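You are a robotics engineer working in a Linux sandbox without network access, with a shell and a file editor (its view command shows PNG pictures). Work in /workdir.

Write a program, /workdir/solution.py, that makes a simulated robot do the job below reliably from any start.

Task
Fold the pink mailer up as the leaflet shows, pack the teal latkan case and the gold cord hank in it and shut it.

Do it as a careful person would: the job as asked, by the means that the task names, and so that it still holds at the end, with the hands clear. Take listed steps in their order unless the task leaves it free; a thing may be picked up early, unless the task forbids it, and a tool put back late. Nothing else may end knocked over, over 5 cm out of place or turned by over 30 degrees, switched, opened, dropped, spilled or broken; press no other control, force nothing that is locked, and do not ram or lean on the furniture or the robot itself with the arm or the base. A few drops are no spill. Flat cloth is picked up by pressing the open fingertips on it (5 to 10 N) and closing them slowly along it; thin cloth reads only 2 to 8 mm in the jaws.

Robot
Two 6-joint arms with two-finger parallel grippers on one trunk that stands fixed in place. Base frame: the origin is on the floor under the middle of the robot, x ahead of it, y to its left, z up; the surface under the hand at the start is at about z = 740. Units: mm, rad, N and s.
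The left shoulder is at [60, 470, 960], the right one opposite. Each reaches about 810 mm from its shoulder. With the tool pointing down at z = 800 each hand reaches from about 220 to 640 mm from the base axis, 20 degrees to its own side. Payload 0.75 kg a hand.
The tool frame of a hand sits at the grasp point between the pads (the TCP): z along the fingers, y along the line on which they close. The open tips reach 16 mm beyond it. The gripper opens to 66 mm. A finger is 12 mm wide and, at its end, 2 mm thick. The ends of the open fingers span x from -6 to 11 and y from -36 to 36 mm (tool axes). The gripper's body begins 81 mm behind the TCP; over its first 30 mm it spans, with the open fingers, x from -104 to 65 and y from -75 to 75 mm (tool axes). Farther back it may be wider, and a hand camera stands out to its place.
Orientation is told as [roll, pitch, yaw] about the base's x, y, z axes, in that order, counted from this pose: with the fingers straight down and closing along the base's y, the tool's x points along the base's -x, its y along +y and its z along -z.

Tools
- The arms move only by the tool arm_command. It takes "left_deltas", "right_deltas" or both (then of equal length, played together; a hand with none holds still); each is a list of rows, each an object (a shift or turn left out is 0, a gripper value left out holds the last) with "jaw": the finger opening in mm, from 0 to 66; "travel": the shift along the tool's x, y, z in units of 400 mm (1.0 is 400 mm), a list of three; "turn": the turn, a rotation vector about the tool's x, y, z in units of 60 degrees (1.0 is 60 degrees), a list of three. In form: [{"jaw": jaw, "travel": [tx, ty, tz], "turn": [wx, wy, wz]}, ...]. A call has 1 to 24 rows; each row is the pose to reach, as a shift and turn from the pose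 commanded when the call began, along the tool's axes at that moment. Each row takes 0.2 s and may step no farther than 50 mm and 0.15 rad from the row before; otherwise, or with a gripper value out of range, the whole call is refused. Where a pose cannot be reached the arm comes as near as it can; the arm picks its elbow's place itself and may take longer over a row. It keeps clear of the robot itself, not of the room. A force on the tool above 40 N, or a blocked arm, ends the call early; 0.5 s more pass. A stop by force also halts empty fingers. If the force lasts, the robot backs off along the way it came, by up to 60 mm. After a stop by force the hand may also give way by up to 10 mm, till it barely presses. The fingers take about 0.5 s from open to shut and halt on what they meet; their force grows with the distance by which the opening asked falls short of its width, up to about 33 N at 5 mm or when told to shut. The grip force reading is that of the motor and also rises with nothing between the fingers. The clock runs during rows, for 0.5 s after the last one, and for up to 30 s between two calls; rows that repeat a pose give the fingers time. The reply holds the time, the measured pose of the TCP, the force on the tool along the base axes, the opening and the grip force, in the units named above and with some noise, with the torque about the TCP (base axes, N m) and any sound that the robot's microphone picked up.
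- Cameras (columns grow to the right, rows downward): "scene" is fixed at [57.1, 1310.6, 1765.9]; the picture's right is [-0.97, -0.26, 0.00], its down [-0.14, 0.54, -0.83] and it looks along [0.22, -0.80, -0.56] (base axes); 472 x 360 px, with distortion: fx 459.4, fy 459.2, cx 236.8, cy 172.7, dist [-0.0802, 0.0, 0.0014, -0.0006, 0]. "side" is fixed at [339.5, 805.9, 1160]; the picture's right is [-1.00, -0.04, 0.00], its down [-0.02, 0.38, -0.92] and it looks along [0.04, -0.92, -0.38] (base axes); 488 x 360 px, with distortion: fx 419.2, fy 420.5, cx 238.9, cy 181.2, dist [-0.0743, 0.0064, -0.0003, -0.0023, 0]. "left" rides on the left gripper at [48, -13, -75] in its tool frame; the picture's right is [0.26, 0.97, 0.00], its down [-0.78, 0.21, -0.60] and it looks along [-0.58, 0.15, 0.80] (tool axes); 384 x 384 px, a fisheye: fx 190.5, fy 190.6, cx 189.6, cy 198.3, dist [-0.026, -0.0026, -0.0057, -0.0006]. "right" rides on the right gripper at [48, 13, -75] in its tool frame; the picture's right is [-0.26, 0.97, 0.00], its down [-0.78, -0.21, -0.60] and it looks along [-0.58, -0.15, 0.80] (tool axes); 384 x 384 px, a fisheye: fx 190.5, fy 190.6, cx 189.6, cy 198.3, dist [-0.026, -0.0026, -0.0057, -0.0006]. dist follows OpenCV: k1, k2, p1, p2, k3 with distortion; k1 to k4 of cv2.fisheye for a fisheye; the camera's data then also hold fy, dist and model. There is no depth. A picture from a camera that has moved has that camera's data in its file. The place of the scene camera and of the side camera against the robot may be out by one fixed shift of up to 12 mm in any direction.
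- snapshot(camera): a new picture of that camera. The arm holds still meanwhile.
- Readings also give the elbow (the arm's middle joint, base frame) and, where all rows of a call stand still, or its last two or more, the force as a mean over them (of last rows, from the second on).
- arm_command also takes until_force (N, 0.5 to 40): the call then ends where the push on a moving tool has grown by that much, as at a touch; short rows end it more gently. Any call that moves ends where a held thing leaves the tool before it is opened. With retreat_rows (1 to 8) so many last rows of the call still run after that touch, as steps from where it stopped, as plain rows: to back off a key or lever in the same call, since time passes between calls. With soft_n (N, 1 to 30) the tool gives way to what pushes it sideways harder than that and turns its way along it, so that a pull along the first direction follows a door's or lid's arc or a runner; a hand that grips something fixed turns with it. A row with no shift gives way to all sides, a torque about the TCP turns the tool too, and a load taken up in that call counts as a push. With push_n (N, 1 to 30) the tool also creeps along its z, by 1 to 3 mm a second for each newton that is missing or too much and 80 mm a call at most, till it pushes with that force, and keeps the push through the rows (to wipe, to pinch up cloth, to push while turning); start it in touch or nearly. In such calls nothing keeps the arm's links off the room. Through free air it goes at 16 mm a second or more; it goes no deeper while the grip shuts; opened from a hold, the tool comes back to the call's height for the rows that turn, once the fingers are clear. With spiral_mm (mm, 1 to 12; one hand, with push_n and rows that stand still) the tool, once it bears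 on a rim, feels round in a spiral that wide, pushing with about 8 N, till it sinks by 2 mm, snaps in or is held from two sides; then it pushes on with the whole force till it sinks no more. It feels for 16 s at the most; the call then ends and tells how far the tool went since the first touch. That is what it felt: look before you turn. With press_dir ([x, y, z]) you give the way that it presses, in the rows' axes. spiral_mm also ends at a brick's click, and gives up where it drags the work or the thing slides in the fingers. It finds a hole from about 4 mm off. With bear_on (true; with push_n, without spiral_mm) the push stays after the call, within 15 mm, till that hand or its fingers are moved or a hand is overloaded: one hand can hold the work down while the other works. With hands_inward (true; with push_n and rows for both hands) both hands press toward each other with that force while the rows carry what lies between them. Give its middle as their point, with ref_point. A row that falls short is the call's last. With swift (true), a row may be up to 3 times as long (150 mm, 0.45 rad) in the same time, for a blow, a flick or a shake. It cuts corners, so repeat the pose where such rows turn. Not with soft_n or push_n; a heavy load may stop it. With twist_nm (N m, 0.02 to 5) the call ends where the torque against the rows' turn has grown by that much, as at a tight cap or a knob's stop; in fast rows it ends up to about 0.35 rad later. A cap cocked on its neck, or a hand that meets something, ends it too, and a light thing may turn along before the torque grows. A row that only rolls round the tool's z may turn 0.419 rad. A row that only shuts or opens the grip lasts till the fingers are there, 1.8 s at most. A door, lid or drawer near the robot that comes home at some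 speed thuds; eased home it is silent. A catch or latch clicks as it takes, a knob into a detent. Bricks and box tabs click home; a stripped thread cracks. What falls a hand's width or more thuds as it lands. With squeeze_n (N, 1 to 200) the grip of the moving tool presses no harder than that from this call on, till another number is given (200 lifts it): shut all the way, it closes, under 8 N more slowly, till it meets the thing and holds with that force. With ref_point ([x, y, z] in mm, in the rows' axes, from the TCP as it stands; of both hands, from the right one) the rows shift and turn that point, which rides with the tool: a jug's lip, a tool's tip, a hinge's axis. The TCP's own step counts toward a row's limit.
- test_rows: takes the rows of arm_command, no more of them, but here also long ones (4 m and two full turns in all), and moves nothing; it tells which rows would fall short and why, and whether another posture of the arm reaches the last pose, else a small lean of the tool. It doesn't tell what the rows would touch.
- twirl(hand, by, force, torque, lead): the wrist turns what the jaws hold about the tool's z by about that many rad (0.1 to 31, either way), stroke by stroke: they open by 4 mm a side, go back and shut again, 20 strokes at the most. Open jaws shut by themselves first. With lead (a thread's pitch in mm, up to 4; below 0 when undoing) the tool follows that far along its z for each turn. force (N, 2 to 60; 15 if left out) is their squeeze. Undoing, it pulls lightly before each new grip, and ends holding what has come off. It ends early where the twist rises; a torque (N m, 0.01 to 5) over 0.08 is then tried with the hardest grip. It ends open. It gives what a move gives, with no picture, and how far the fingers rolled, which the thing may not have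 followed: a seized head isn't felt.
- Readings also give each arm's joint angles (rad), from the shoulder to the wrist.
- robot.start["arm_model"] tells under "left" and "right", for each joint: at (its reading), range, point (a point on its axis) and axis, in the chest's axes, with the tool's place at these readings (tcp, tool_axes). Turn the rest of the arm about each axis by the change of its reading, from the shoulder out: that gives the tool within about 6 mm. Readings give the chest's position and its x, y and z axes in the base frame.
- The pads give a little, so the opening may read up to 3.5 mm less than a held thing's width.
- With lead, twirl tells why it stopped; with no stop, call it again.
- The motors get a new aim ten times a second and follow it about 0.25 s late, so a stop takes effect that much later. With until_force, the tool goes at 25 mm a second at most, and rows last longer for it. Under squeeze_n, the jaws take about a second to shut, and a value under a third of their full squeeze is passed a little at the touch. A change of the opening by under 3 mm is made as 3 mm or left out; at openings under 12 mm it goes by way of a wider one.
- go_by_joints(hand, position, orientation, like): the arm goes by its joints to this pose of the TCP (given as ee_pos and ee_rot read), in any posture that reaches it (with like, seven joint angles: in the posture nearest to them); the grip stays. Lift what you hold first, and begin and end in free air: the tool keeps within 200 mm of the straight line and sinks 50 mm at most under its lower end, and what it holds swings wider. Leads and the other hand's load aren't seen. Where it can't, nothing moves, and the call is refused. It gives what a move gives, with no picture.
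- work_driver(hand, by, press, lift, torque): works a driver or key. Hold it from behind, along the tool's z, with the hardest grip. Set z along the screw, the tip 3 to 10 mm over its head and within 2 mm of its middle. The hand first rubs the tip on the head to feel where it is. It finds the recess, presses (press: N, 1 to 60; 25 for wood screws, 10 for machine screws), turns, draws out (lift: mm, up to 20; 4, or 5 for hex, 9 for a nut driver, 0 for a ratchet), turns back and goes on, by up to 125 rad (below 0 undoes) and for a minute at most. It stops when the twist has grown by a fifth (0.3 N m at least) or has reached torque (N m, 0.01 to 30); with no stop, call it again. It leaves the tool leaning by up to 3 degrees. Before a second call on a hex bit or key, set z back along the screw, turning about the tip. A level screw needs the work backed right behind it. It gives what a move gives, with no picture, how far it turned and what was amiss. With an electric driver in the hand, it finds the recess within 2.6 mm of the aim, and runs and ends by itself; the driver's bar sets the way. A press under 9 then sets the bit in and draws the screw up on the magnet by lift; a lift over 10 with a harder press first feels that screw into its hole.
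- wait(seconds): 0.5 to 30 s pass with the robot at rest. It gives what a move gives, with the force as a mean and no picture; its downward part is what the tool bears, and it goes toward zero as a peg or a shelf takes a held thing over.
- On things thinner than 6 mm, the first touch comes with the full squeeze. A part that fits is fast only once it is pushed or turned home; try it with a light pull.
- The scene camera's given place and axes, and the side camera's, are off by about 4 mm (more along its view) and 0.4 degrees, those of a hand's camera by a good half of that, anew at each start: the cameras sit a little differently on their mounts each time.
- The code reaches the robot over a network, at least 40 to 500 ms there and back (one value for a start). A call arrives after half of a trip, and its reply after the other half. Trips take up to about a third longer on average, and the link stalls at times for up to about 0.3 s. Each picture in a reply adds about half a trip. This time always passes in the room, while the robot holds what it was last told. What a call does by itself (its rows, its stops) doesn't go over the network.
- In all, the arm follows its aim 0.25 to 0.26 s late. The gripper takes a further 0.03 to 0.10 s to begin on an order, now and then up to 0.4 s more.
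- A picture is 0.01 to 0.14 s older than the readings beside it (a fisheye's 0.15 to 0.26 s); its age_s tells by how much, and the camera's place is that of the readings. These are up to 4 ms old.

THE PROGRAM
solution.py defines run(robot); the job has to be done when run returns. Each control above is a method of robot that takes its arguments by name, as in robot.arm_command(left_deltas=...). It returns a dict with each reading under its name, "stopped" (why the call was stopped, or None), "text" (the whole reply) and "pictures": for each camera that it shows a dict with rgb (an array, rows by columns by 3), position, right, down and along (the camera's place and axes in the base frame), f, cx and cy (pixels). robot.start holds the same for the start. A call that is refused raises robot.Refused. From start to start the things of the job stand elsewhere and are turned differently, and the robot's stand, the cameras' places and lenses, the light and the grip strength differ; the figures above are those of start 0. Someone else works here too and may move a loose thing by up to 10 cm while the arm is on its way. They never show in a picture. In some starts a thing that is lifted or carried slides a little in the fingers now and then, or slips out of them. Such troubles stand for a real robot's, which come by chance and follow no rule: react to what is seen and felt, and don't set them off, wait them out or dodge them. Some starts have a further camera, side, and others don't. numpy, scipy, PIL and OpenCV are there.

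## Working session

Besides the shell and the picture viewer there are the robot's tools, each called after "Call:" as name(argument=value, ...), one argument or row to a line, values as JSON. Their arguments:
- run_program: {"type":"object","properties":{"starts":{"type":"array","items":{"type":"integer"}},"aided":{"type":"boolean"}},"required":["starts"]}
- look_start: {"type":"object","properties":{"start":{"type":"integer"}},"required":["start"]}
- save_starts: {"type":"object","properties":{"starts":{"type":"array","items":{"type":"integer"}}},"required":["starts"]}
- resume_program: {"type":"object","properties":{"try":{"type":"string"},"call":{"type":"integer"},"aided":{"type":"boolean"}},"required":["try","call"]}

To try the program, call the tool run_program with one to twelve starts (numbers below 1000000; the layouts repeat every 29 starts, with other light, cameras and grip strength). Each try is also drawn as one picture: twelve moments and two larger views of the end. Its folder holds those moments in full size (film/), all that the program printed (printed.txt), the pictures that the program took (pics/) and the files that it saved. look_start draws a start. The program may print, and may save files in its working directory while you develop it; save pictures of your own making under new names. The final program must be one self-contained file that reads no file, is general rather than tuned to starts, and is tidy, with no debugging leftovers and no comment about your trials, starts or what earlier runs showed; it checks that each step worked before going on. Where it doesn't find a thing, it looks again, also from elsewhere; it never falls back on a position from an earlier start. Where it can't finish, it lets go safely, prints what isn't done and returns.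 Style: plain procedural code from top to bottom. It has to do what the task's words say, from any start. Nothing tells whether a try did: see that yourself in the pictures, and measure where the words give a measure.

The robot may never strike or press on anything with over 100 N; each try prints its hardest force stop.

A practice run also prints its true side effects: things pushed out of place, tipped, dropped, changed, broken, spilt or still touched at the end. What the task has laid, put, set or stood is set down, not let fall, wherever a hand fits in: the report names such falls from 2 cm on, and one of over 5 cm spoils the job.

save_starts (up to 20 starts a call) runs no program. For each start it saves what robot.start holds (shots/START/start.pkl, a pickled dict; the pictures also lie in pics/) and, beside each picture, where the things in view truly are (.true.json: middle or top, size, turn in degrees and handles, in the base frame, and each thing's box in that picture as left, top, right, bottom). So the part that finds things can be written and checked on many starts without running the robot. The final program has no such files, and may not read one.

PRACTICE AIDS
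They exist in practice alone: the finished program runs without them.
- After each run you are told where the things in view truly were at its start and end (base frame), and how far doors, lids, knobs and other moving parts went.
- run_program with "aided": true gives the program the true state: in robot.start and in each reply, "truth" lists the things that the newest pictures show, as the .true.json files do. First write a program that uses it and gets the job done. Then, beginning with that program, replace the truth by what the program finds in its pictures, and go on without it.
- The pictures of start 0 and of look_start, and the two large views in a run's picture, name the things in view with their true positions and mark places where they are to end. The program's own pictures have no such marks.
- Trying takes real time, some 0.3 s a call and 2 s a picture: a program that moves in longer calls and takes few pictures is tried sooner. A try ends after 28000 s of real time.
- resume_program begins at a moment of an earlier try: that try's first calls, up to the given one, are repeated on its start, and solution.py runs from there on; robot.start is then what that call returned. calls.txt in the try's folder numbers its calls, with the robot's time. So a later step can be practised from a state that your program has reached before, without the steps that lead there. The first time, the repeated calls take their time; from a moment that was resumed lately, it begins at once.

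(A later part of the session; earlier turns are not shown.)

```bash
cd /workdir && cat solution.py && cat src/dev.py src/fold.py
```

```text
import sys; sys.path.insert(0,'/workdir/src')
from fold import *
def run(robot):
    resume(robot,'009',14); W['delta']=W['box'][:3]-tbox()
    drag([295,10,0])
    for s in (1,-1):
        k='L' if s>0 else 'R'
        park(s); hold(-s,30,48,0,14,press=7); crease(s,'bear'+k,84,90,0,51,56,184,6); assume(**{'bear'+k:92}); unhold(-s)
    hold(1,-8,40,-15,15,press=8); raise_back(-1,0,80); assume(back=33); leave_back(-1,80,45); unhold(1); park(-1); shot('left','right','side')
    drag([372,5,0],-5,105,12,0,-5)
    park(1,0,90); hold(-1,33,30,0,20,press=11); crease(1,'front',-56.5,36,90,62,52,184,5,66,18,18,13); shot('side'); assume(front=92)
    mv(-1,W['held']); hold(-1,18,30,5,press=7); front_ear(1); assume(fearL=92); unhold(-1); park(1,0); park(-1,0,90)
    hold(1,18,30,5,press=7); front_ear(-1); assume(fearR=92); unhold(1); park(-1,0); shot('left','right','side')
    for s in (1,-1):
        k='L' if s>0 else 'R'
        park(s); hold(-s,10,-20,4,15,press=7); crease(s,'inner'+k,10,160,0,63,64,180); unhold(-s); assume(**{'inner'+k:76,'top'+k:9})
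import pickle,os
from calib import *
np.set_printoptions(precision=1,suppress=True,linewidth=200)
SHORT={'front wall':'front','back wall':'back','lid':'lid','tuck flap':'tuck'}
for s,k in (('left','L'),('right','R')):
    for a,b in (('front ear','fear'),('back ear','bear'),('outer wall','outer'),('wall top','top'),('inner wall','inner'),('lid wing','wing')): SHORT[s+' '+a]=b+k
def tru(r=None):
    t=(r or W['read']).get('truth') or []; t=t['things'] if isinstance(t,dict) else t
    return {x['name']:x for x in t}
def tbox(r=None):
    T=tru(r); m=T['pink mailer']; y=np.radians(m['yaw']+90); A=[];Bb=[]
    for n,p in (('left outer wall',(0,93.3)),('right outer wall',(0,-93.3)),('front wall',(-56.5,0)),('back wall',(56.5,0))):
        if 'pink mailer '+n in T: A.append(p);Bb.append(T['pink mailer '+n]['pivot'][:2])
    if len(A)==4:
        A=np.array(A);Bb=np.array(Bb); c=Bb.mean(0); Bb=Bb-c; y2=np.arctan2((A[:,0]*Bb[:,1]-A[:,1]*Bb[:,0]).sum(),(A*Bb).sum()); return np.r_[c,y2]
    return np.array([m['centre'][0],m['centre'][1],y])
def tang(r=None):
    W.setdefault('tang',{}).update({SHORT[n[12:]]:t['now'] for n,t in tru(r).items() if 'now' in t and n[12:] in SHORT}); return W['tang']
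def tlocate():
    if isinstance(W['robot'].r,Fake): return
    W['box'][:3]=tbox()+W['delta']
def B(u,v,z=0):
    o,R=boxframe(W['box']); return o+R@np.array([u,v,z-1.3])
def inbox(p):
    o,R=boxframe(W['box']); return R.T@(p-o)+[0,0,1.3]
def tip(f,jaw): return np.array([2.5,f*jaw/2,17.])
def T(s,u,v,z,lu=0,lv=0,spin=0,jaw=0,f=0,step=25):
    """tool pose of the hand on side s, given for the left side and mirrored"""
    R=boxframe(W['box'])[1]@rv(np.radians([-lv*s,lu,0]))@rv([0,0,np.radians(spin*s)])@R0
    return (B(u,v*s,z)-R@tip(f*s,jaw),R,jaw,step)
HAND={1:'left',-1:'right'}
def mv(s,*pts,**kw): return go(HAND[s],*[T(s,*p) for p in pts],**kw)
def mv2(L,Rr=None,**kw): return both([T(1,*p) for p in L],[T(-1,*p) for p in (Rr or L)],**kw)
def rep(tag,*hs):
    if isinstance(W['robot'].r,Fake): return print('#',W['robot'].n,tag,end='; ')
    mark(); r=W['read']; s=f'#{W["robot"].n} {tag}:'
    for sd,f in hs:
        h=HAND[sd]; p,R=where(h); j=r[h+'_grip_width']; s+=f' {h[0]} tip{inbox(p+R@tip(f*sd,j))} e{p-aim(h)[0]} F{np.array(r[h+"_force"])} j{j}'
    m=tru().get('pink mailer'); A={k:round(v) for k,v in tang().items()}; a=' '.join(f'{k}={v}' for k,v in sorted(A.items()) if v!=W.get('said',{}).get(k,0))
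    if m: b=tbox(); s+=f' box({b[0]:.0f},{b[1]:.0f},{np.degrees(b[2]):.1f})'+(f' z{m["centre"][2]:.0f} tilt{m.get("tilt")}' if m.get('tilt') or m['centre'][2]>742.5 else '')
    print(s,a,W.pop('heard','')); W['said']=A
class Counted:
    def __init__(s,r,n): s.r=r; s.n=n; s.start=r.start; s.Refused=r.Refused
    def __getattr__(s,k):
        def f(**kw):
            r=getattr(s.r,k)(**kw); s.n+=1
            if 'left_ee_pos' in r: W['read']=r
            for l in r['text'].split('\n'):
                if any(w in l for w in ('sound','heard','short','click','thud','reach','near')): W['heard']=W.get('heard','')+f' [{s.n}: {l[:150]}]'
            W['last']=r; mark()
            return r
        return f
def devbegin(robot): begin(Counted(robot,0)); W['check']=True
def resume(robot,run,n):
    import glob
    W.update(pickle.load(open(glob.glob(f'/workdir/runs/{run}*')[0]+f'/st/{n}.pkl','rb'))); W['robot']=Counted(robot,n); W['check']=True
def mark():
    os.makedirs('st',exist_ok=True); pickle.dump({k:v for k,v in W.items() if k not in('robot','last')},open(f'st/{W["robot"].n}.pkl','wb'))
def shot(*cams):
    for c in cams:
        cam=snap(c); os.makedirs('shots',exist_ok=True)
        pickle.dump(dict(cam=cam,name=c,q=joints(c) if c in HANDS else None,ang=dict(tang()),box=W['box'].copy(),tbox=tbox(),truth=tru(),W={k:W[k] for k in ('left','right','delta')},read=W['read']),open(f'shots/{W["robot"].n}.pkl','wb'))
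# ---- clearance checker
def hand_boxes(jaw):
    Bx=[('rail',(-30,30),(-75,75),(-112,-81)),('d405',(-104,-30),(-24,24),(-135,-83)),('eye',(30,65),(-13-14,13+14),(-95,-68)),('motor',(-35,35),(-35,35),(-235,-112))]
    for s in (1,-1):
        for x,y,z in (((-27,32),(5,27),(-81,-45)),((-20,18),(3,23),(-45,-25))): Bx.append(('fing',x,tuple(sorted(s*(jaw/2+np.array(y)))),z))
    return [b[0] for b in Bx],np.array([b[1:] for b in Bx],float)
def cloud(Bx):
    P=[]
    for b in Bx:
        g=np.stack(np.meshgrid(*[np.linspace(a,c,int((c-a)/18)+2) for a,c in b]),-1).reshape(-1,3); P.append(g)
    return np.vstack(P)
def bdist(P,Bx):
    d=np.abs(P[:,None]-Bx.mean(2))-(Bx[:,:,1]-Bx[:,:,0])/2
    return np.linalg.norm(np.maximum(d,0),axis=2)+np.minimum(d.max(2),0)
def panel_points():
    out={}
    for n,p in PANELS.items():
        Q=p['poly']; lo,hi=Q.min(0),Q.max(0); G=[(u,v,0) for u in np.arange(lo[0],hi[0],14) for v in np.arange(lo[1],hi[1],14) if cv2.pointPolygonTest(Q[:,:2].astype(np.float32),(u,v),False)>=0]
        out[n]=np.vstack([G]+[np.linspace(a,b,int(np.linalg.norm(b-a)/10)+2) for a,b in zip(Q,np.roll(Q,-1,0))])
    return out
PP=panel_points()
def check(paths):
    n=max(len(p) for p in paths.values()); worst={}; q={h:W[h]['q']+W[h]['off'] for h in HANDS}; jaw={h:W[h]['jaw'] for h in HANDS}
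    PX=None
    if 'box' in W:
        F=frames({**tang(),**W.get('assume',{})}); o,RB=boxframe(W['box']); PX=np.vstack([o+(PP[k]@F[k][0].T+F[k][1])@RB.T for k in PP]); PN=[k for k in PP for _ in PP[k]]
    def note(k,d,i):
        if d<worst.get(k,(1e9,))[0]: worst[k]=(round(float(d),2 if 'q4' in k else None),i)
    for i in range(n):
        S={}
        for h in HANDS:
            if h in paths:
                p,R,j=paths[h][min(i,len(paths[h])-1)]; jaw[h]=jaw[h] if j is None else j; q[h],e=ik(W[h],p,R,q[h]); note(h[0]+' q4',abs(q[h][4]),i)
            else: p,R=aim(h)
            S[h]=(p,R,*hand_boxes(jaw[h]))
        if i%2 and i<n-1: continue
        for h in paths:
            p,R,N,Bx=S[h]; C=p+cloud(Bx)@R.T; note(h[0]+' table',C[:,2].min()-740,i); note(h[0]+' platform',np.maximum(C[:,0]-180,C[:,2]-833).min(),i)
            p2,R2,N2,B2=S[HANDS[1-HANDS.index(h)]]; D=bdist((C-p2)@R2,B2); note('hands '+N2[D.min(0).argmin()],D.min(),i)
            if PX is not None:
                D=bdist((PX-p)@R,Bx); a,b=np.unravel_index(D.argmin(),D.shape); note(f'{h[0]} {N[b]}-{PN[a]}',D.min(),i)
    bad={k:v for k,v in worst.items() if v[0]<(.3 if 'q4' in k else 12 if 'hands' in k else 1 if 'fing' in k else 6)}
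    if bad: print(f'\n   near at #{W["robot"].n+1} of {n} rows:',bad)
CHECK[0]=check
class Fake:
    """kinematic stand-in for dry runs"""
    Refused=Exception
    def __init__(s,start): s.start=start
    def arm_command(s,**kw):
        r=dict(W['read']); r['stopped']=None; r['text']=''
        for h in HANDS:
            q=np.zeros(7); q[J6]=W[h]['q']; r[h+'_joint angles']=q; r[h+'_grip_width']=W[h]['jaw']
        return r
    def wait(s,**kw): return s.arm_command()
    def snapshot(s,camera): return dict(s.arm_command(),pictures={camera:None})
def assume(**k):
    if isinstance(W['robot'].r,Fake): W['assume']={**W.get('assume',{}),**k}
from dev import *
def cs(a): return np.array([np.cos(np.radians(a)),np.sin(np.radians(a))])
def drag(goal,u=0,v=110,lv=15,spin=0,lu=0):
    mv2([(u,v,100,lu,lv,spin,0),(u,v,7,lu,lv,spin,0),(u,v,-.5,lu,lv,spin,0,0,4)])
    b0=W['box'].copy(); L=[];Rr=[]
    for t in np.linspace(0,1,12)[1:]:
        W['box'][:3]=b0[:3]+t*(np.array(goal)-b0[:3]); L.append(T(1,u,v,-.5,lu,lv,spin,0,0,15)); Rr.append(T(-1,u,v,-.5,lu,lv,spin,0,0,15))
    both(L,Rr)
    mv2([(u,v,100,lu,lv,spin,0)]); tlocate(); rep('dragged')
def hold(s,u,v,lu=0,lv=20,spin=0,press=5):
    mv(s,(u,v,100,lu,lv,spin,0),(u,v,9,lu,lv,spin,0),(u,v,2.8-press,lu,lv,spin,0,0,4)); W['held']=(u,v,100,lu,lv,spin,0)
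def unhold(s): mv(s,W['held'],(0,150,110,0,15,W['held'][5],0))
def park(s,*spins): mv(s,*[(15,150,125,0,15,sp,0) for sp in spins or (0,)])
def crease(s,name,u,v,out,L,first,last,dwell=0,jaw=30,lean=28,side=0,over=10):
    """flap of length L hinged at (u,v); out: 0 to the side, 90 to the front"""
    c,n=cs(out)
    def P(xz,lv=12,st=6,j=jaw): return (u-n*xz[0],v+c*xz[0],xz[1]+1.4,-n*(lv-4),c*lv+side,out,j,1,st)
    for k in (over,over+4,over+8):
        mv(s,P((L+10,100),12,25),P((L+10,6),12,25),P((L+10,-1.5),12,4),P((L-k+2,-1.5),12,5)); rep('push',(s,1),(-s,0))
        mv(s,*[P((L-k+2-z/3,z),12,1.6) for z in (1,3,6)],*[P((L-np.interp(a,[8,36],[k,5]))*cs(a)) for a in range(10,first+1,4)]); rep('lifted',(s,1))
        mv(s,*[P((L+14)*cs(a),12,12) for a in np.linspace(first-10,8,5)]); tlocate(); rep('free'); shot(HAND[s])
        if isinstance(W['robot'].r,Fake) or tang()[name]>10: break
    d=.28*L; path=[]
    for a in range(8,last+1,4):
        xz=L*cs(a)-d*cs(max(a,72)); path.append(P((xz[0],max(xz[1],1) if a<90 else xz[1]),np.interp(a,[72,150],[12,lean]),8,np.interp(a,[60,110],[jaw,30])))
    mv(s,*path[::2],path[-1]); rep('over',(s,1),(-s,0))
    if dwell: W['robot'].wait(seconds=dwell)
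    mv(s,*[p[:-1]+(14,) for p in path[:16:-4]],P((L+4)*cs(65),12,14),P((L*.6,100),12,25)); tlocate(); rep('free'); shot(HAND[s])
def ear_grip(s,a,jaw,back=0,step=8):
    """pose that grips the back ear while the back wall stands at a degrees"""
    RB=boxframe(W['box'])[1]; Q=rv([0,-np.radians(a),0])@rv([-s*np.radians(12),0,0])
    R=RB@Q@rv([0,np.radians(W['grip'][0]),0])@rv([0,0,W['grip'][1]])@R0
    return (B(56.5,s*90,1.4)+RB@Q@[38,0,32]+RB@[-.35*back,0,back],R,jaw,step)
def raise_back(s,a0,a1,rel=38,spin=0):
    h=HAND[s]; W['grip']=(rel,np.radians(spin))
    go(h,ear_grip(s,a0,56,70,25),ear_grip(s,a0,56,0,15)); go(h,ear_grip(s,a0,0)); rep('gripped',(s,0))
    go(h,*[ear_grip(s,a,0) for a in np.linspace(a0,a1,12)]); rep('raised',(s,0),(-s,0))
def leave_back(s,a1,a0):
    h=HAND[s]
    if a0!=a1: go(h,*[ear_grip(s,a,0) for a in np.linspace(a1,a0,6)])
    go(h,ear_grip(s,a0,56)); go(h,ear_grip(s,a0,56,70,25)); tlocate(); rep('left')
def front_ear(s,dwell=4):
    def P(a,r=33,z=44,j=56,st=8): return (-56.5+r*cs(a)[1],90+r*cs(a)[0],z,-8,10,90,j,-1,st)
    mv(s,P(-32,38,110,56,25),P(-32,38,44,56,20),*[P(a) for a in range(-15,141,15)]); rep('pushed',(s,-1),(-s,0))
    mv(s,*[(-55+j/2*k,62,44,-8*(j/56),10,90,j,-1,6) for j,k in ((44,.75),(32,.8),(20,.9),(10,1),(0,1),(0,1))]); rep('pinched',(s,0))
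    W['robot'].wait(seconds=dwell)
    mv(s,(-55+15,62,44,0,10,90,30,-1,6)); mv(s,*[P(a,st=14) for a in range(135,59,-25)],P(60,36,110,56,25)); tlocate(); rep('free'); shot(HAND[s])
def raise_side(s,dwell=6):
    def P(xz,st=6): return (0,93.3+xz[0],xz[1]+1.4,0,32,0,0,-1,st)
    mv(s,P((85,100),25),P((85,3),25),P((64,3),5)); rep('push',(s,1),(-s,0))
    mv(s,*[P(66*cs(a+3)) for a in range(4,50,4)]); rep('48',(s,1),(-s,0))
    mv(s,*[P(66*cs(a+3)) for a in range(52,90,4)]); rep('88',(s,1),(-s,0)); shot('side')
    W['robot'].wait(seconds=dwell)
    mv(s,*[P((68+(88-a)*.4)*cs(a),12) for a in range(80,25,-10)],P((90,70),25)); tlocate(); rep('free'); shot(HAND[s])
def roll_side(s,a0,u=0,spin=0,lu=0):
    f=1 if spin==0 else -1
    def P(xz,lv,jaw,st=6): return (u,93.3+xz[0],xz[1]+1.4,lu,lv,spin,jaw,f,st)
    def L(a,r): return r*cs(a)+2*cs(a-90)
    st=L(a0,46)+[3,-3]
    mv(s,P(st+[45,70],45,50,25),P(st+40*cs(45),45,50,25),P(st,45,50,8)); rep('straddle',(s,1)); shot('side')
    mv(s,*[P(L(a,46),45,50) for a in np.linspace(a0+4,90,10)]); rep('upright',(s,1),(-s,0)); shot('side')
    mv(s,*[P((1,z),lv,j) for z,lv,j in ((45,38,52),(43,30,52),(41,22,51),(38,15,47),(35,10,41),(32,6,34),(29,3,27),(27,0,20))]); rep('down',(s,1),(-s,0)); shot('side')
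    mv(s,*[P((1,27),0,j) for j in (14,8,4,4,4)]); rep('pinch',(s,1),(-s,0)); shot('side')
```

```bash
cd /workdir && cat src/motion.py src/model.py src/kin.py dry.py
```

```text
import numpy as np
from kin import *
HANDS=('left','right'); SIDE={'left':1,'right':-1}
SAG=np.array([0,18,5.5,0,.5,0])/1000; DRAG=np.array([4.5,16,11.5,7,7,6])/1000
W={}; CHECK=[None]
class Stopped(Exception): pass
def log3(R): return Rot.from_matrix(R).as_rotvec()
def joints(h): return np.array(W['read'][h+'_joint angles'])[J6]
def begin(robot):
    W.update(robot=robot,read=robot.start)
    for h in HANDS:
        a=mkarm(robot.start,h); W[h]=a
        a.update(off=np.zeros(6),q=a['at'].copy(),way=np.zeros(6),cmd=fk(a,a['at']),jaw=66.,bias=np.zeros(6))
def where(h): return fk(W[h],joints(h)+W[h]['off'])
def aim(h): return fk(W[h],W[h]['q']+W[h]['off'])
def home(h,p,R):
    a=W[h]; q,e=ik(a,np.array(p,float),R,a['q']); 
    r=W['robot'].go_by_joints(hand=h,position=[float(x) for x in p],orientation=[float(x) for x in Rot.from_matrix(R@R0.T).as_euler('xyz')]); W['read']=r
    a.update(q=q,cmd=(np.array(p,float),R),way=np.zeros(6))
def rows_for(h,path):
    a=W[h]; out=[]
    for p,R,jaw in path:
        q,e=ik(a,p,R,a['q']+a['off']); q=q-a['off']
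        if e>1e-3 or (q<a['rng'][:,0]+.02).any() or (q>a['rng'][:,1]-.02).any() or q[2]<.3: raise RuntimeError(f'{h} cannot reach {p.round()} {q.round(2)} {e}')
        a['way']=np.clip(a['way']+(q-a['q'])/.002,-1,1); a['q']=q
        if jaw is not None: a['jaw']=jaw
        out.append((*fk(a,q-SAG-a['bias']+DRAG*a['way']),a['jaw']))
    return out
def play(paths,**kw):
    n=max(len(p) for p in paths.values())
    if W.get('check'): CHECK[0](paths)
    C={h:rows_for(h,list(p)+[p[-1]]*(n-len(p))) for h,p in paths.items()}
    # split steps that are too long
    last={h:W[h]['cmd'] for h in C}; D={h:[] for h in C}
    for i in range(n):
        k=int(max(max(np.linalg.norm(C[h][i][0]-last[h][0])/48,np.linalg.norm(log3(last[h][1].T@C[h][i][1]))/.145) for h in C))+1
        for h in C:
            p,R,j=C[h][i]; p0,Ra=last[h][:2]
            D[h]+=[(p0+(p-p0)*(m+1)/k,Ra@rv(log3(Ra.T@R)*(m+1)/k),j) for m in range(k)]; last[h]=(p,R)
    n=len(next(iter(D.values()))); size=-(-n//-(-n//24))
    for i in range(0,n,size):
        arg={}
        for h in D:
            p0,Ra=W[h]['cmd']
            arg[h+'_deltas']=[dict(jaw=float(j),travel=(Ra.T@(p-p0)/400).tolist(),turn=(log3(Ra.T@R)/(np.pi/3)).tolist()) for p,R,j in D[h][i:i+size]]
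            W[h]['cmd']=D[h][i:i+size][-1][:2]
        r=W['robot'].arm_command(**arg,**kw); W['read']=r
        if r['stopped']:
            print('STOPPED',r['stopped'])
            for h in D: W[h].update(cmd=pose(r,h),q=joints(h)+SAG)
            raise Stopped(r['stopped'])
    return r
def route(h,pts,step=25,turn=.1):
    """pts: list of (p,R[,jaw[,step]])"""
    p0,Ra=aim(h); out=[]
    for w in pts:
        p,R=np.array(w[0],float),w[1]; jaw=w[2] if len(w)>2 else None; st=w[3] if len(w)>3 else step
        r=log3(Ra.T@R); k=int(max(np.linalg.norm(p-p0)/st,np.linalg.norm(r)/turn))+1
        out+=[(p0+(p-p0)*(i+1)/k,Ra@rv(r*(i+1)/k),jaw) for i in range(k)]; p0,Ra=p,R
    return out
def go(h,*pts,step=25,**kw): return play({h:route(h,pts,step)},**kw)
def both(L,Rr,step=25,**kw): return play({'left':route('left',L,step),'right':route('right',Rr,step)},**kw)
def snap(c):
    r=W['robot'].snapshot(camera=c); W['truth']=r.get('truth'); return r['pictures'][c]
def deg(*e): return eul(np.radians(e))
import numpy as np, cv2
from kin import rv, Rot
HALF=1.3
def build():
    P={}
    def add(n,par,piv,ax,poly): P[n]=dict(parent=par,pivot=np.array([*piv,0.]),axis=np.array([*ax,0.]),poly=np.array([[u,v,0.] for u,v in poly]))
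    def sym(h): return h+[(u,-v) for u,v in h[::-1]]
    add('base',None,(0,0),(0,1),sym([(-56.5,93.3),(56.5,93.3)]))
    add('front','base',(-56.5,0),(0,1),sym([(-109,3),(-112,8),(-118.5,10.5),(-118.5,90),(-56.5,90)]))
    add('back','base',(56.5,0),(0,-1),sym([(56.5,90),(119.4,90)]))
    add('lid','back',(119.4,0),(0,-1),sym([(119.4,82),(229,82)]))
    add('tuck','lid',(229,0),(0,-1),sym([(229,77),(266,77),(276,74.3),(283,67),(285.5,57)]))
    for s,k in ((1,'L'),(-1,'R')):
        def side(n,par,v,poly): add(n+k,par if par in P else par+k,(0,s*v),(s,0),[(a,s*b) for a,b in poly])
        side('fear','front',90,[(-60,90),(-117,90),(-117,116),(-102,141),(-60,141)])
        side('bear','back',90,[(60,90),(118,90),(118,116),(102.5,141),(60,141)])
        side('outer','base',93.3,[(-56.5,93.3),(56.5,93.3),(56.5,156.3),(-56.5,156.3)])
        side('top','outer',156.3,[(-53.5,156.3),(53.5,156.3),(53.5,163.2),(-53.5,163.2)])
        side('inner','top',163.2,[(-53.5,163.2),(53.5,163.2),(51,223),(-51,223)])
        side('wing','lid',82,[(123.5,82),(221.5,82),(204,135),(170,135),(153,125),(139,113),(129,99)])
    return P
PANELS=build()
def frames(ang):
    F={}
    for n,p in PANELS.items():
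        if p['parent'] is None: F[n]=(np.eye(3),np.zeros(3)); continue
        R,t=F[p['parent']]; Q=rv(p['axis']*np.radians(ang.get(n,0.)))
        F[n]=(R@Q,t+R@(p['pivot']-Q@p['pivot']))
    return F
def lens(cam,X):
    x,y,z=X[...,0],X[...,1],X[...,2]; k=cam['dist']
    if cam['model']=='fisheye':
        r=np.hypot(x,y)+1e-9; th=np.minimum(np.arctan2(r,z),1.45); t2=th*th
        s=th*(1+t2*(k[0]+t2*(k[1]+t2*(k[2]+t2*k[3]))))/r; a,b=x*s,y*s
    else:
        z=np.maximum(z,1e-3); a,b=x/z,y/z; r2=np.minimum(a*a+b*b,1.5); g=1+r2*(k[0]+r2*(k[1]+r2*k[4]))
        a,b=a*g+2*k[2]*a*b+k[3]*(r2+2*a*a), b*g+k[2]*(r2+2*b*b)+2*k[3]*a*b
    return np.stack([cam['f']*a+cam['cx'],cam['fy']*b+cam['cy']],-1)
def campose(cam): return np.array(cam['position'],float), Rot.from_matrix(np.array([cam['right'],cam['down'],cam['along']]).T).as_matrix()
def outline(step=5):
    X=[];N=[]
    for n,p in PANELS.items():
        Q=p['poly']; sg=np.sign(np.cross(Q,np.roll(Q,-1,0))[:,2].sum())
        for a,b in zip(Q,np.roll(Q,-1,0)):
            L=np.linalg.norm(b-a); k=max(1,int(L/step)); nn=sg*np.cross((b-a)/L,[0,0,1])
            for i in range(k):
                x=a+(b-a)*(i+.5)/k
                if not any(cv2.pointPolygonTest(o['poly'][:,:2].astype(np.float32),tuple((x+nn*d)[:2]),False)>=0 for o in PANELS.values() for d in (1,4.5)):
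                    X.append(x);N.append(nn)
    return np.array(X),np.array(N)
OX,ON=outline()
def samp(img,p): return cv2.remap(img,p[...,0].astype(np.float32),p[...,1].astype(np.float32),cv2.INTER_LINEAR)
def fitflat(cam,c,R,ranges=(24,16,10,6,4,3,3)):
    """camera pose (c,R) in box frame"""
    im=cv2.GaussianBlur(cam['rgb'].astype(np.float32),(0,0),.7)
    pk=(im[...,0]*.6+im[...,2]*.4-im[...,1]); br=im.max(2)
    X=OX+[0,0,HALF]
    for W in ranges:
        f=lambda c,R,X:lens(cam,(X-c)@R)
        p=f(c,R,X); t=f(c,R,X+np.cross(ON,[0,0,1]))-p; n=np.c_[t[:,1],-t[:,0]]; n/=np.linalg.norm(n,axis=1,keepdims=True)
        n*=np.sign(((f(c,R,X+ON)-p)*n).sum(1))[:,None]
        s=np.arange(-W-3,W+3.01,.5); Q=p[:,None]+s[:,None]*n[:,None]
        a=samp(pk,Q); b=samp(br,Q)
        g=(a[:,:-4]-a[:,4:])/(b[:,:-4]+b[:,4:]+1)*2
        g=g[:,4:-4]; ok=(np.minimum(b[:,:-12],b[:,12:])>55)&(b[:,12:]>.6*b[:,:-12]); g=g*ok
        i=np.clip(g.argmax(1),1,g.shape[1]-2); r=np.arange(len(i)); g0,g1,g2=g[r,i-1],g[r,i],g[r,i+1]
        d=-W+.5*(i+np.clip(.5*(g0-g2)/np.minimum(g0-2*g1+g2,-1e-6),-1,1)); use=(g1>.06)&(g0>0)&(g2>0)
        tg=((p*n).sum(1)+d)[use]; Xu=X[use]; nu=n[use]
        for it in range(4):
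            res=lambda c,R:(f(c,R,Xu)*nu).sum(1)-tg
            e=res(c,R); J=np.array([res(c+v[:3],rv(v[3:]/200)@R)-e for v in np.eye(6)*.1]).T/.1
            w=1/(1+(e/(W/6))**2); H=J.T@(J*w[:,None])+np.eye(6)*(.002*W); dx=-np.linalg.solve(H,J.T@(w*e))
            c=c+dx[:3];R=rv(dx[3:]/200)@R
    return c,R,np.median(np.abs(e)),(np.abs(e)<1).sum()
import numpy as np
from scipy.spatial.transform import Rotation as Rot
R0=np.diag([-1.,1,-1])
def rv(w): return Rot.from_rotvec(w).as_matrix()
def eul(e): return Rot.from_euler('xyz',e).as_matrix()@R0
def pose(r,h): return np.array(r[h+'_ee_pos']), eul(r[h+'_ee_rot'])
J6=[0,1,3,4,5,6]
def mkarm(start,h):
    m=start['arm_model'][h]; c=np.array([0,0,960.])
    ax=np.array(m['axis'])[J6]; ax/=np.linalg.norm(ax,axis=1,keepdims=True)
    return dict(at=np.array(m['at'])[J6],pt=np.array(m['point'])[J6]+c,ax=ax,tcp=np.array(m['tcp'])+c,R=Rot.from_matrix(np.array(m['tool_axes']).T).as_matrix(),rng=np.array(m['range'])[J6])
def fk(a,q,jac=False):
    R=np.eye(3); t=np.zeros(3); A=[];P=[]
    for j in range(6):
        A.append(R@a['ax'][j]); P.append(R@a['pt'][j]+t)
        Q=rv(a['ax'][j]*(q[j]-a['at'][j])); t=t+R@(a['pt'][j]-Q@a['pt'][j]); R=R@Q
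    p=R@a['tcp']+t
    if not jac: return p,R@a['R']
    A=np.array(A); return p,R@a['R'],np.vstack([np.cross(A,p-np.array(P)).T,A.T])
def ik(a,p,R,q):
    q=np.array(q,float)
    for i in range(50):
        p1,R1,J=fk(a,q,True); e=np.r_[(p-p1)/300,Rot.from_matrix(R@R1.T).as_rotvec()]; J[:3]/=300
        if np.abs(e).max()<1e-6: break
        d=np.linalg.solve(J.T@J+1e-5*np.eye(6),J.T@e); q+=d*min(1,0.3/np.abs(d).max())
    return q,np.abs(e).max()
import sys,os; sys.path.insert(0,'/workdir'); sys.path.insert(0,'/workdir/src')
os.makedirs('/tmp/dry',exist_ok=True); os.chdir('/tmp/dry')
import dev,solution
solution.run(dev.Fake(None))
```

View /workdir/start0/pics/000_scene.png

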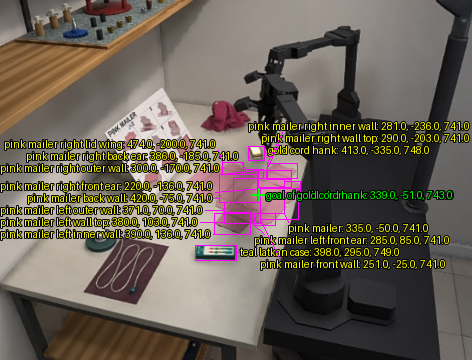

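```bash
cd /workdir && cat src/calib.py show.py film.py util.py; ls v | head -50; ls runs
```

```text
from motion import *
from model import *
from scipy.optimize import least_squares
def finger_edges(jaw):
    X=[];T=[]
    for sg in (1,-1):
        for a,b,t0,t1,n,o in (((-1.5,0,17),(-25.7,6.8,-49),.06,.9,14,1),((8,0,17),(-1.5,0,17),.3,.7,4,1),((8,2.4,17),(17.45,21.7,-29),.1,.6,10,-1)):
            a,b=[(np.array(p)+[0,jaw/2,0])*[1,sg,1] for p in (a,b)]
            for t in np.linspace(t0,t1,n): X.append(a+(b-a)*t);T.append((b-a)/np.linalg.norm(b-a)*sg*o)
    return np.array(X),np.array(T)
def fit_mount(h,cams,jaws):
    a=W[h]; c0,Rc=a['given']; x=np.zeros(6)
    for Wd in (12,8,5,3,3):
        f=lambda x,cam,X:lens(cam,(X-c0-x[:3])@rv(x[3:]/200)@Rc); obs=[]
        for cam,j in zip(cams,jaws):
            X,T=finger_edges(j); p=f(x,cam,X); t=f(x,cam,X+T)-p; n=np.c_[t[:,1],-t[:,0]]; n/=np.linalg.norm(n,axis=1,keepdims=True)
            im=cv2.GaussianBlur(cam['rgb'].max(2).astype(np.float32),(0,0),.6); s=np.arange(-Wd-1,Wd+1.01,.25); b=samp(im,p[:,None]+s[:,None]*n[:,None])
            g=(b[:,:-8]-b[:,8:])*(b[:,8:]<80); u=g.max(1)>35
            obs.append((cam,X[u],n[u],((p*n).sum(1)-Wd+g.argmax(1)*.25)[u]))
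        r=least_squares(lambda x:np.concatenate([((f(x,cam,X)*n).sum(1)-tg)/.5 for cam,X,n,tg in obs]+[x/[2,2,2,.6,.6,.6]]),x,loss='soft_l1'); x=r.x
    a['mount']=(c0+x[:3],rv(x[3:]/200).T@Rc); return x
def eye(h,q,off=None):
    p,R=fk(W[h],q+(W[h]['off'] if off is None else off)); c,Rc=W[h]['mount']; return p+R@c,R@Rc
def boxframe(b): return np.array([b[0],b[1],b[3]]),rv([0,0,b[2]])
def flat_edges(cam,c,R,Wd):
    im=cv2.GaussianBlur(cam['rgb'].astype(np.float32),(0,0),.7)
    pk=(im[...,0]*.6+im[...,2]*.4-im[...,1]); br=im.max(2); X=OX+[0,0,HALF]
    f=lambda X:lens(cam,(X-c)@R)
    p=f(X); t=f(X+np.cross(ON,[0,0,1]))-p; n=np.c_[t[:,1],-t[:,0]]; n/=np.linalg.norm(n,axis=1,keepdims=True)
    n*=np.sign(((f(X+ON)-p)*n).sum(1))[:,None]
    s=np.arange(-Wd-3,Wd+3.01,.5); Q=p[:,None]+s[:,None]*n[:,None]; a=samp(pk,Q); b=samp(br,Q)
    g=((a[:,:-4]-a[:,4:])/(b[:,:-4]+b[:,4:]+1)*2)[:,4:-4]*((np.minimum(b[:,:-12],b[:,12:])>55)&(b[:,12:]>.6*b[:,:-12]))
    i=np.clip(g.argmax(1),1,g.shape[1]-2); r=np.arange(len(i)); g0,g1,g2=g[r,i-1],g[r,i],g[r,i+1]
    d=-Wd+.5*(i+np.clip(.5*(g0-g2)/np.minimum(g0-2*g1+g2,-1e-6),-1,1)); u=(g1>.06)&(g0>0)&(g2>0)
    return X[u],n[u],((p*n).sum(1)+d)[u]
def bundle(views,b):
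    x=np.r_[np.zeros(12),b[0],b[1],b[2]*200,741.3,np.zeros(6)]
    def cp(x,h,q):
        k=HANDS.index(h); c,R=eye(h,q,x[6*k:6*k+6]/200); B,RB=boxframe(x[12:16]/[1,1,200,1]); c=c+R@x[16+3*k:19+3*k]; return RB.T@(c-B),RB.T@R
    x0=x.copy(); sig=np.r_[[6]*12,30,30,30,2,[1]*6]
    for Wd in (24,16,10,6,4,3):
        obs=[flat_edges(cam,*cp(x,h,q),Wd) for h,q,cam in views]
        def res(x):
            o=[]
            for (h,q,cam),(X,n,tg) in zip(views,obs): c,R=cp(x,h,q); o.append((lens(cam,(X-c)@R)*n).sum(1)-tg)
            return np.concatenate(o)
        for it in range(3):
            e=res(x); J=np.array([res(x+v)-e for v in np.eye(len(x))*.05]).T/.05; w=1/(1+(e/(Wd/5))**2)/(Wd/2)**2
            x=x-np.linalg.solve(J.T@(J*w[:,None])+np.diag(sig**-2.),J.T@(w*e)+(x-x0)/sig**2)
    for k,h in enumerate(HANDS): W[h]['off']=x[6*k:6*k+6]/200
    W['box']=x[12:16]/[1,1,200,1]
    print('bundle',np.degrees(x[:12]/200).round(2),x[12:].round(1),np.median(np.abs(e)).round(2),len(e))
def calibrate(b):
    views=[]
    for h in HANDS:
        a=W[h]; c,Rc=campose(W['robot'].start['pictures'][h]); p,R=fk(a,a['at']); a['given']=(R.T@(c-p),R.T@Rc)
    for x,y,z,e in ((330,130,900,(-10,10,0)),(380,120,850,(-15,15,-40)),(300,130,860,(-5,-10,30)),(360,130,830,(0,0,-50))):
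        both(*[[([x,b[1]*.5+s*y,z],deg(s*e[0],e[1],s*e[2]),66)] for s in (1,-1)])
        for h in HANDS: views.append((h,joints(h),snap(h)))
    for h in HANDS: print(h,'mount',fit_mount(h,[v[2] for v in views if v[0]==h],[66]*4).round(1))
    bundle(views,b)
import sys,glob
from util import *
run=glob.glob(f'/workdir/runs/{sys.argv[1]}*')[0]; fs=sorted(glob.glob(run+'/pics/*.png'))
sel=sys.argv[2]; k=float(sys.argv[3]) if len(sys.argv)>3 else 1.25
if ':' in sel: a,b=sel.split(':'); fs=fs[int(a) if a else None:int(b) if b else None]
else: fs=[f for n in sel.split(',') for f in fs if os.path.basename(f).startswith(n.zfill(3)+'_') or os.path.basename(f)==n+'.png']
ims=[]
for f in fs:
    im=np.array(Image.open(f).convert('RGB')); im=(255*(im/255.)**.8).astype(np.uint8)
    x=max(0,(im.shape[1]-384)//2); c=np.zeros((384,384,3),np.uint8); im=im[:384,x:x+384]; c[:im.shape[0],:im.shape[1]]=im; c=up(c,k)
    cv2.putText(c,os.path.basename(f)[:-4],(3,14),0,.5,(255,255,0),1); ims.append(c)
n=min(len(ims),int(1950/(384*k))); ims+=[ims[0]*0]*(-len(ims)%n)
save('/workdir/v/m.png',np.vstack([np.hstack(ims[i:i+n]) for i in range(0,len(ims),n)]))
import sys,glob
from util import *
run=glob.glob(f'/workdir/runs/{sys.argv[1]}*')[0]; fs=sorted(glob.glob(run+'/film/*.png')); ims=[]
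sel=[int(x) for x in sys.argv[2].split(',')] if len(sys.argv)>2 else range(len(fs))
for i in sel:
    f=fs[i]; im=np.array(Image.open(f).convert('RGB')); h,w=im.shape[:2]; im=up(im[int(h*.25):int(h*.72),int(w*.3):int(w*.72)],480/(w*.42)); im=(255*(im/255.)**.8).astype(np.uint8)
    cv2.putText(im,os.path.basename(f)[:-4],(3,14),0,.5,(255,255,0),1); ims.append(im)
n=min(4,len(ims)); ims+=[ims[0]*0]*(-len(ims)%n)
save('/workdir/v/m.png',np.vstack([np.hstack(ims[i:i+n]) for i in range(0,len(ims),n)]))
import pickle, json, numpy as np, cv2, glob, os
from PIL import Image
def load(s): return pickle.load(open(f'/workdir/shots/{s}/start.pkl','rb'))
def truth(s):
    T={}
    for f in glob.glob(f'/workdir/shots/{s}/pics/*.true.json'):
        for t in json.load(open(f))['things']: T[t['name']]=t
    return T
def up(img,k): return cv2.resize(img,None,fx=k,fy=k,interpolation=cv2.INTER_CUBIC)
def save(n,img): Image.fromarray(img).save(n)

def project(cam, P):
    P=np.asarray(P,float); d=P-np.asarray(cam['position'])
    x=d@np.asarray(cam['right']); y=d@np.asarray(cam['down']); z=d@np.asarray(cam['along'])
    k=cam['dist']
    if cam['model']=='fisheye':
        r=np.hypot(x,y)+1e-9; th=np.arctan2(r,z); t2=th*th
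        s=th*(1+t2*(k[0]+t2*(k[1]+t2*(k[2]+t2*k[3]))))/r
        s=np.where(th>1.35,1e3,s)
        a,b=x*s,y*s
    else:
        z=np.maximum(z,1e-3); a,b=x/z,y/z; r2=np.minimum(a*a+b*b,1.5); g=1+r2*(k[0]+r2*(k[1]+r2*k[4]))
        a,b=a*g+2*k[2]*a*b+k[3]*(r2+2*a*a), b*g+k[2]*(r2+2*b*b)+2*k[3]*a*b
    return np.stack([cam['f']*a+cam['cx'],cam['fy']*b+cam['cy']],-1)
def rays(cam,px):
    px=np.asarray(px,float).reshape(-1,1,2)
    K=np.array([[cam['f'],0,cam['cx']],[0,cam['fy'],cam['cy']],[0,0,1]])
    if cam['model']=='fisheye': n=cv2.fisheye.undistortPoints(px,K,np.asarray(cam['dist'],float))
    else: n=cv2.undistortPoints(px,K,np.asarray(cam['dist'],float))
    n=n.reshape(-1,2)
    d=n[:,:1]*np.asarray(cam['right'])+n[:,1:]*np.asarray(cam['down'])+np.asarray(cam['along'])
    return d/np.linalg.norm(d,axis=1,keepdims=True)
def onplane(cam,px,z):
    d=rays(cam,px); o=np.asarray(cam['position']); return o+d*((z-o[2])/d[:,2:])
def ortho(cam,o,ex,ey,w,h):
    X,Y=np.meshgrid(np.arange(w),np.arange(h))
    P=np.asarray(o)+X[...,None]*np.asarray(ex)+Y[...,None]*np.asarray(ey)
    p=project(cam,P).astype(np.float32)
    return cv2.remap(cam['rgb'],p[...,0],p[...,1],cv2.INTER_CUBIC)
def loadpic(path):
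    c=json.load(open(path[:-4]+'.json')); c['rgb']=np.array(Image.open(path).convert('RGB')); return c
m.png
s0_left.png
s0_right.png
s0_scene.png
s0_side.png
003_start0
004_start18
005_start18
006_start18
007_start18
008_start18
009_start18
010_start18
011_start18
012_start0
013_start18
014_start18
015_start18
016_start18
017_start18
018_start18
```

```bash
cd /workdir && sed -i "s/hold(-1,33,30,0,20,press=11); crease(1,'front',-56.5,36,90/hold(-1,33,34,0,22,press=11); crease(1,'front',-56.5,40,90/" solution.py && python3 dry.py | grep near
```

```text
   near at #31 of 12 rows: {'l fing-bearL': (0, 11)}
   near at #58 of 13 rows: {'r fing-bearR': (-3, 12)}
   near at #63 of 31 rows: {'hands rail': (9, 28)}
   near at #66 of 11 rows: {'hands rail': (11, 0)}
```

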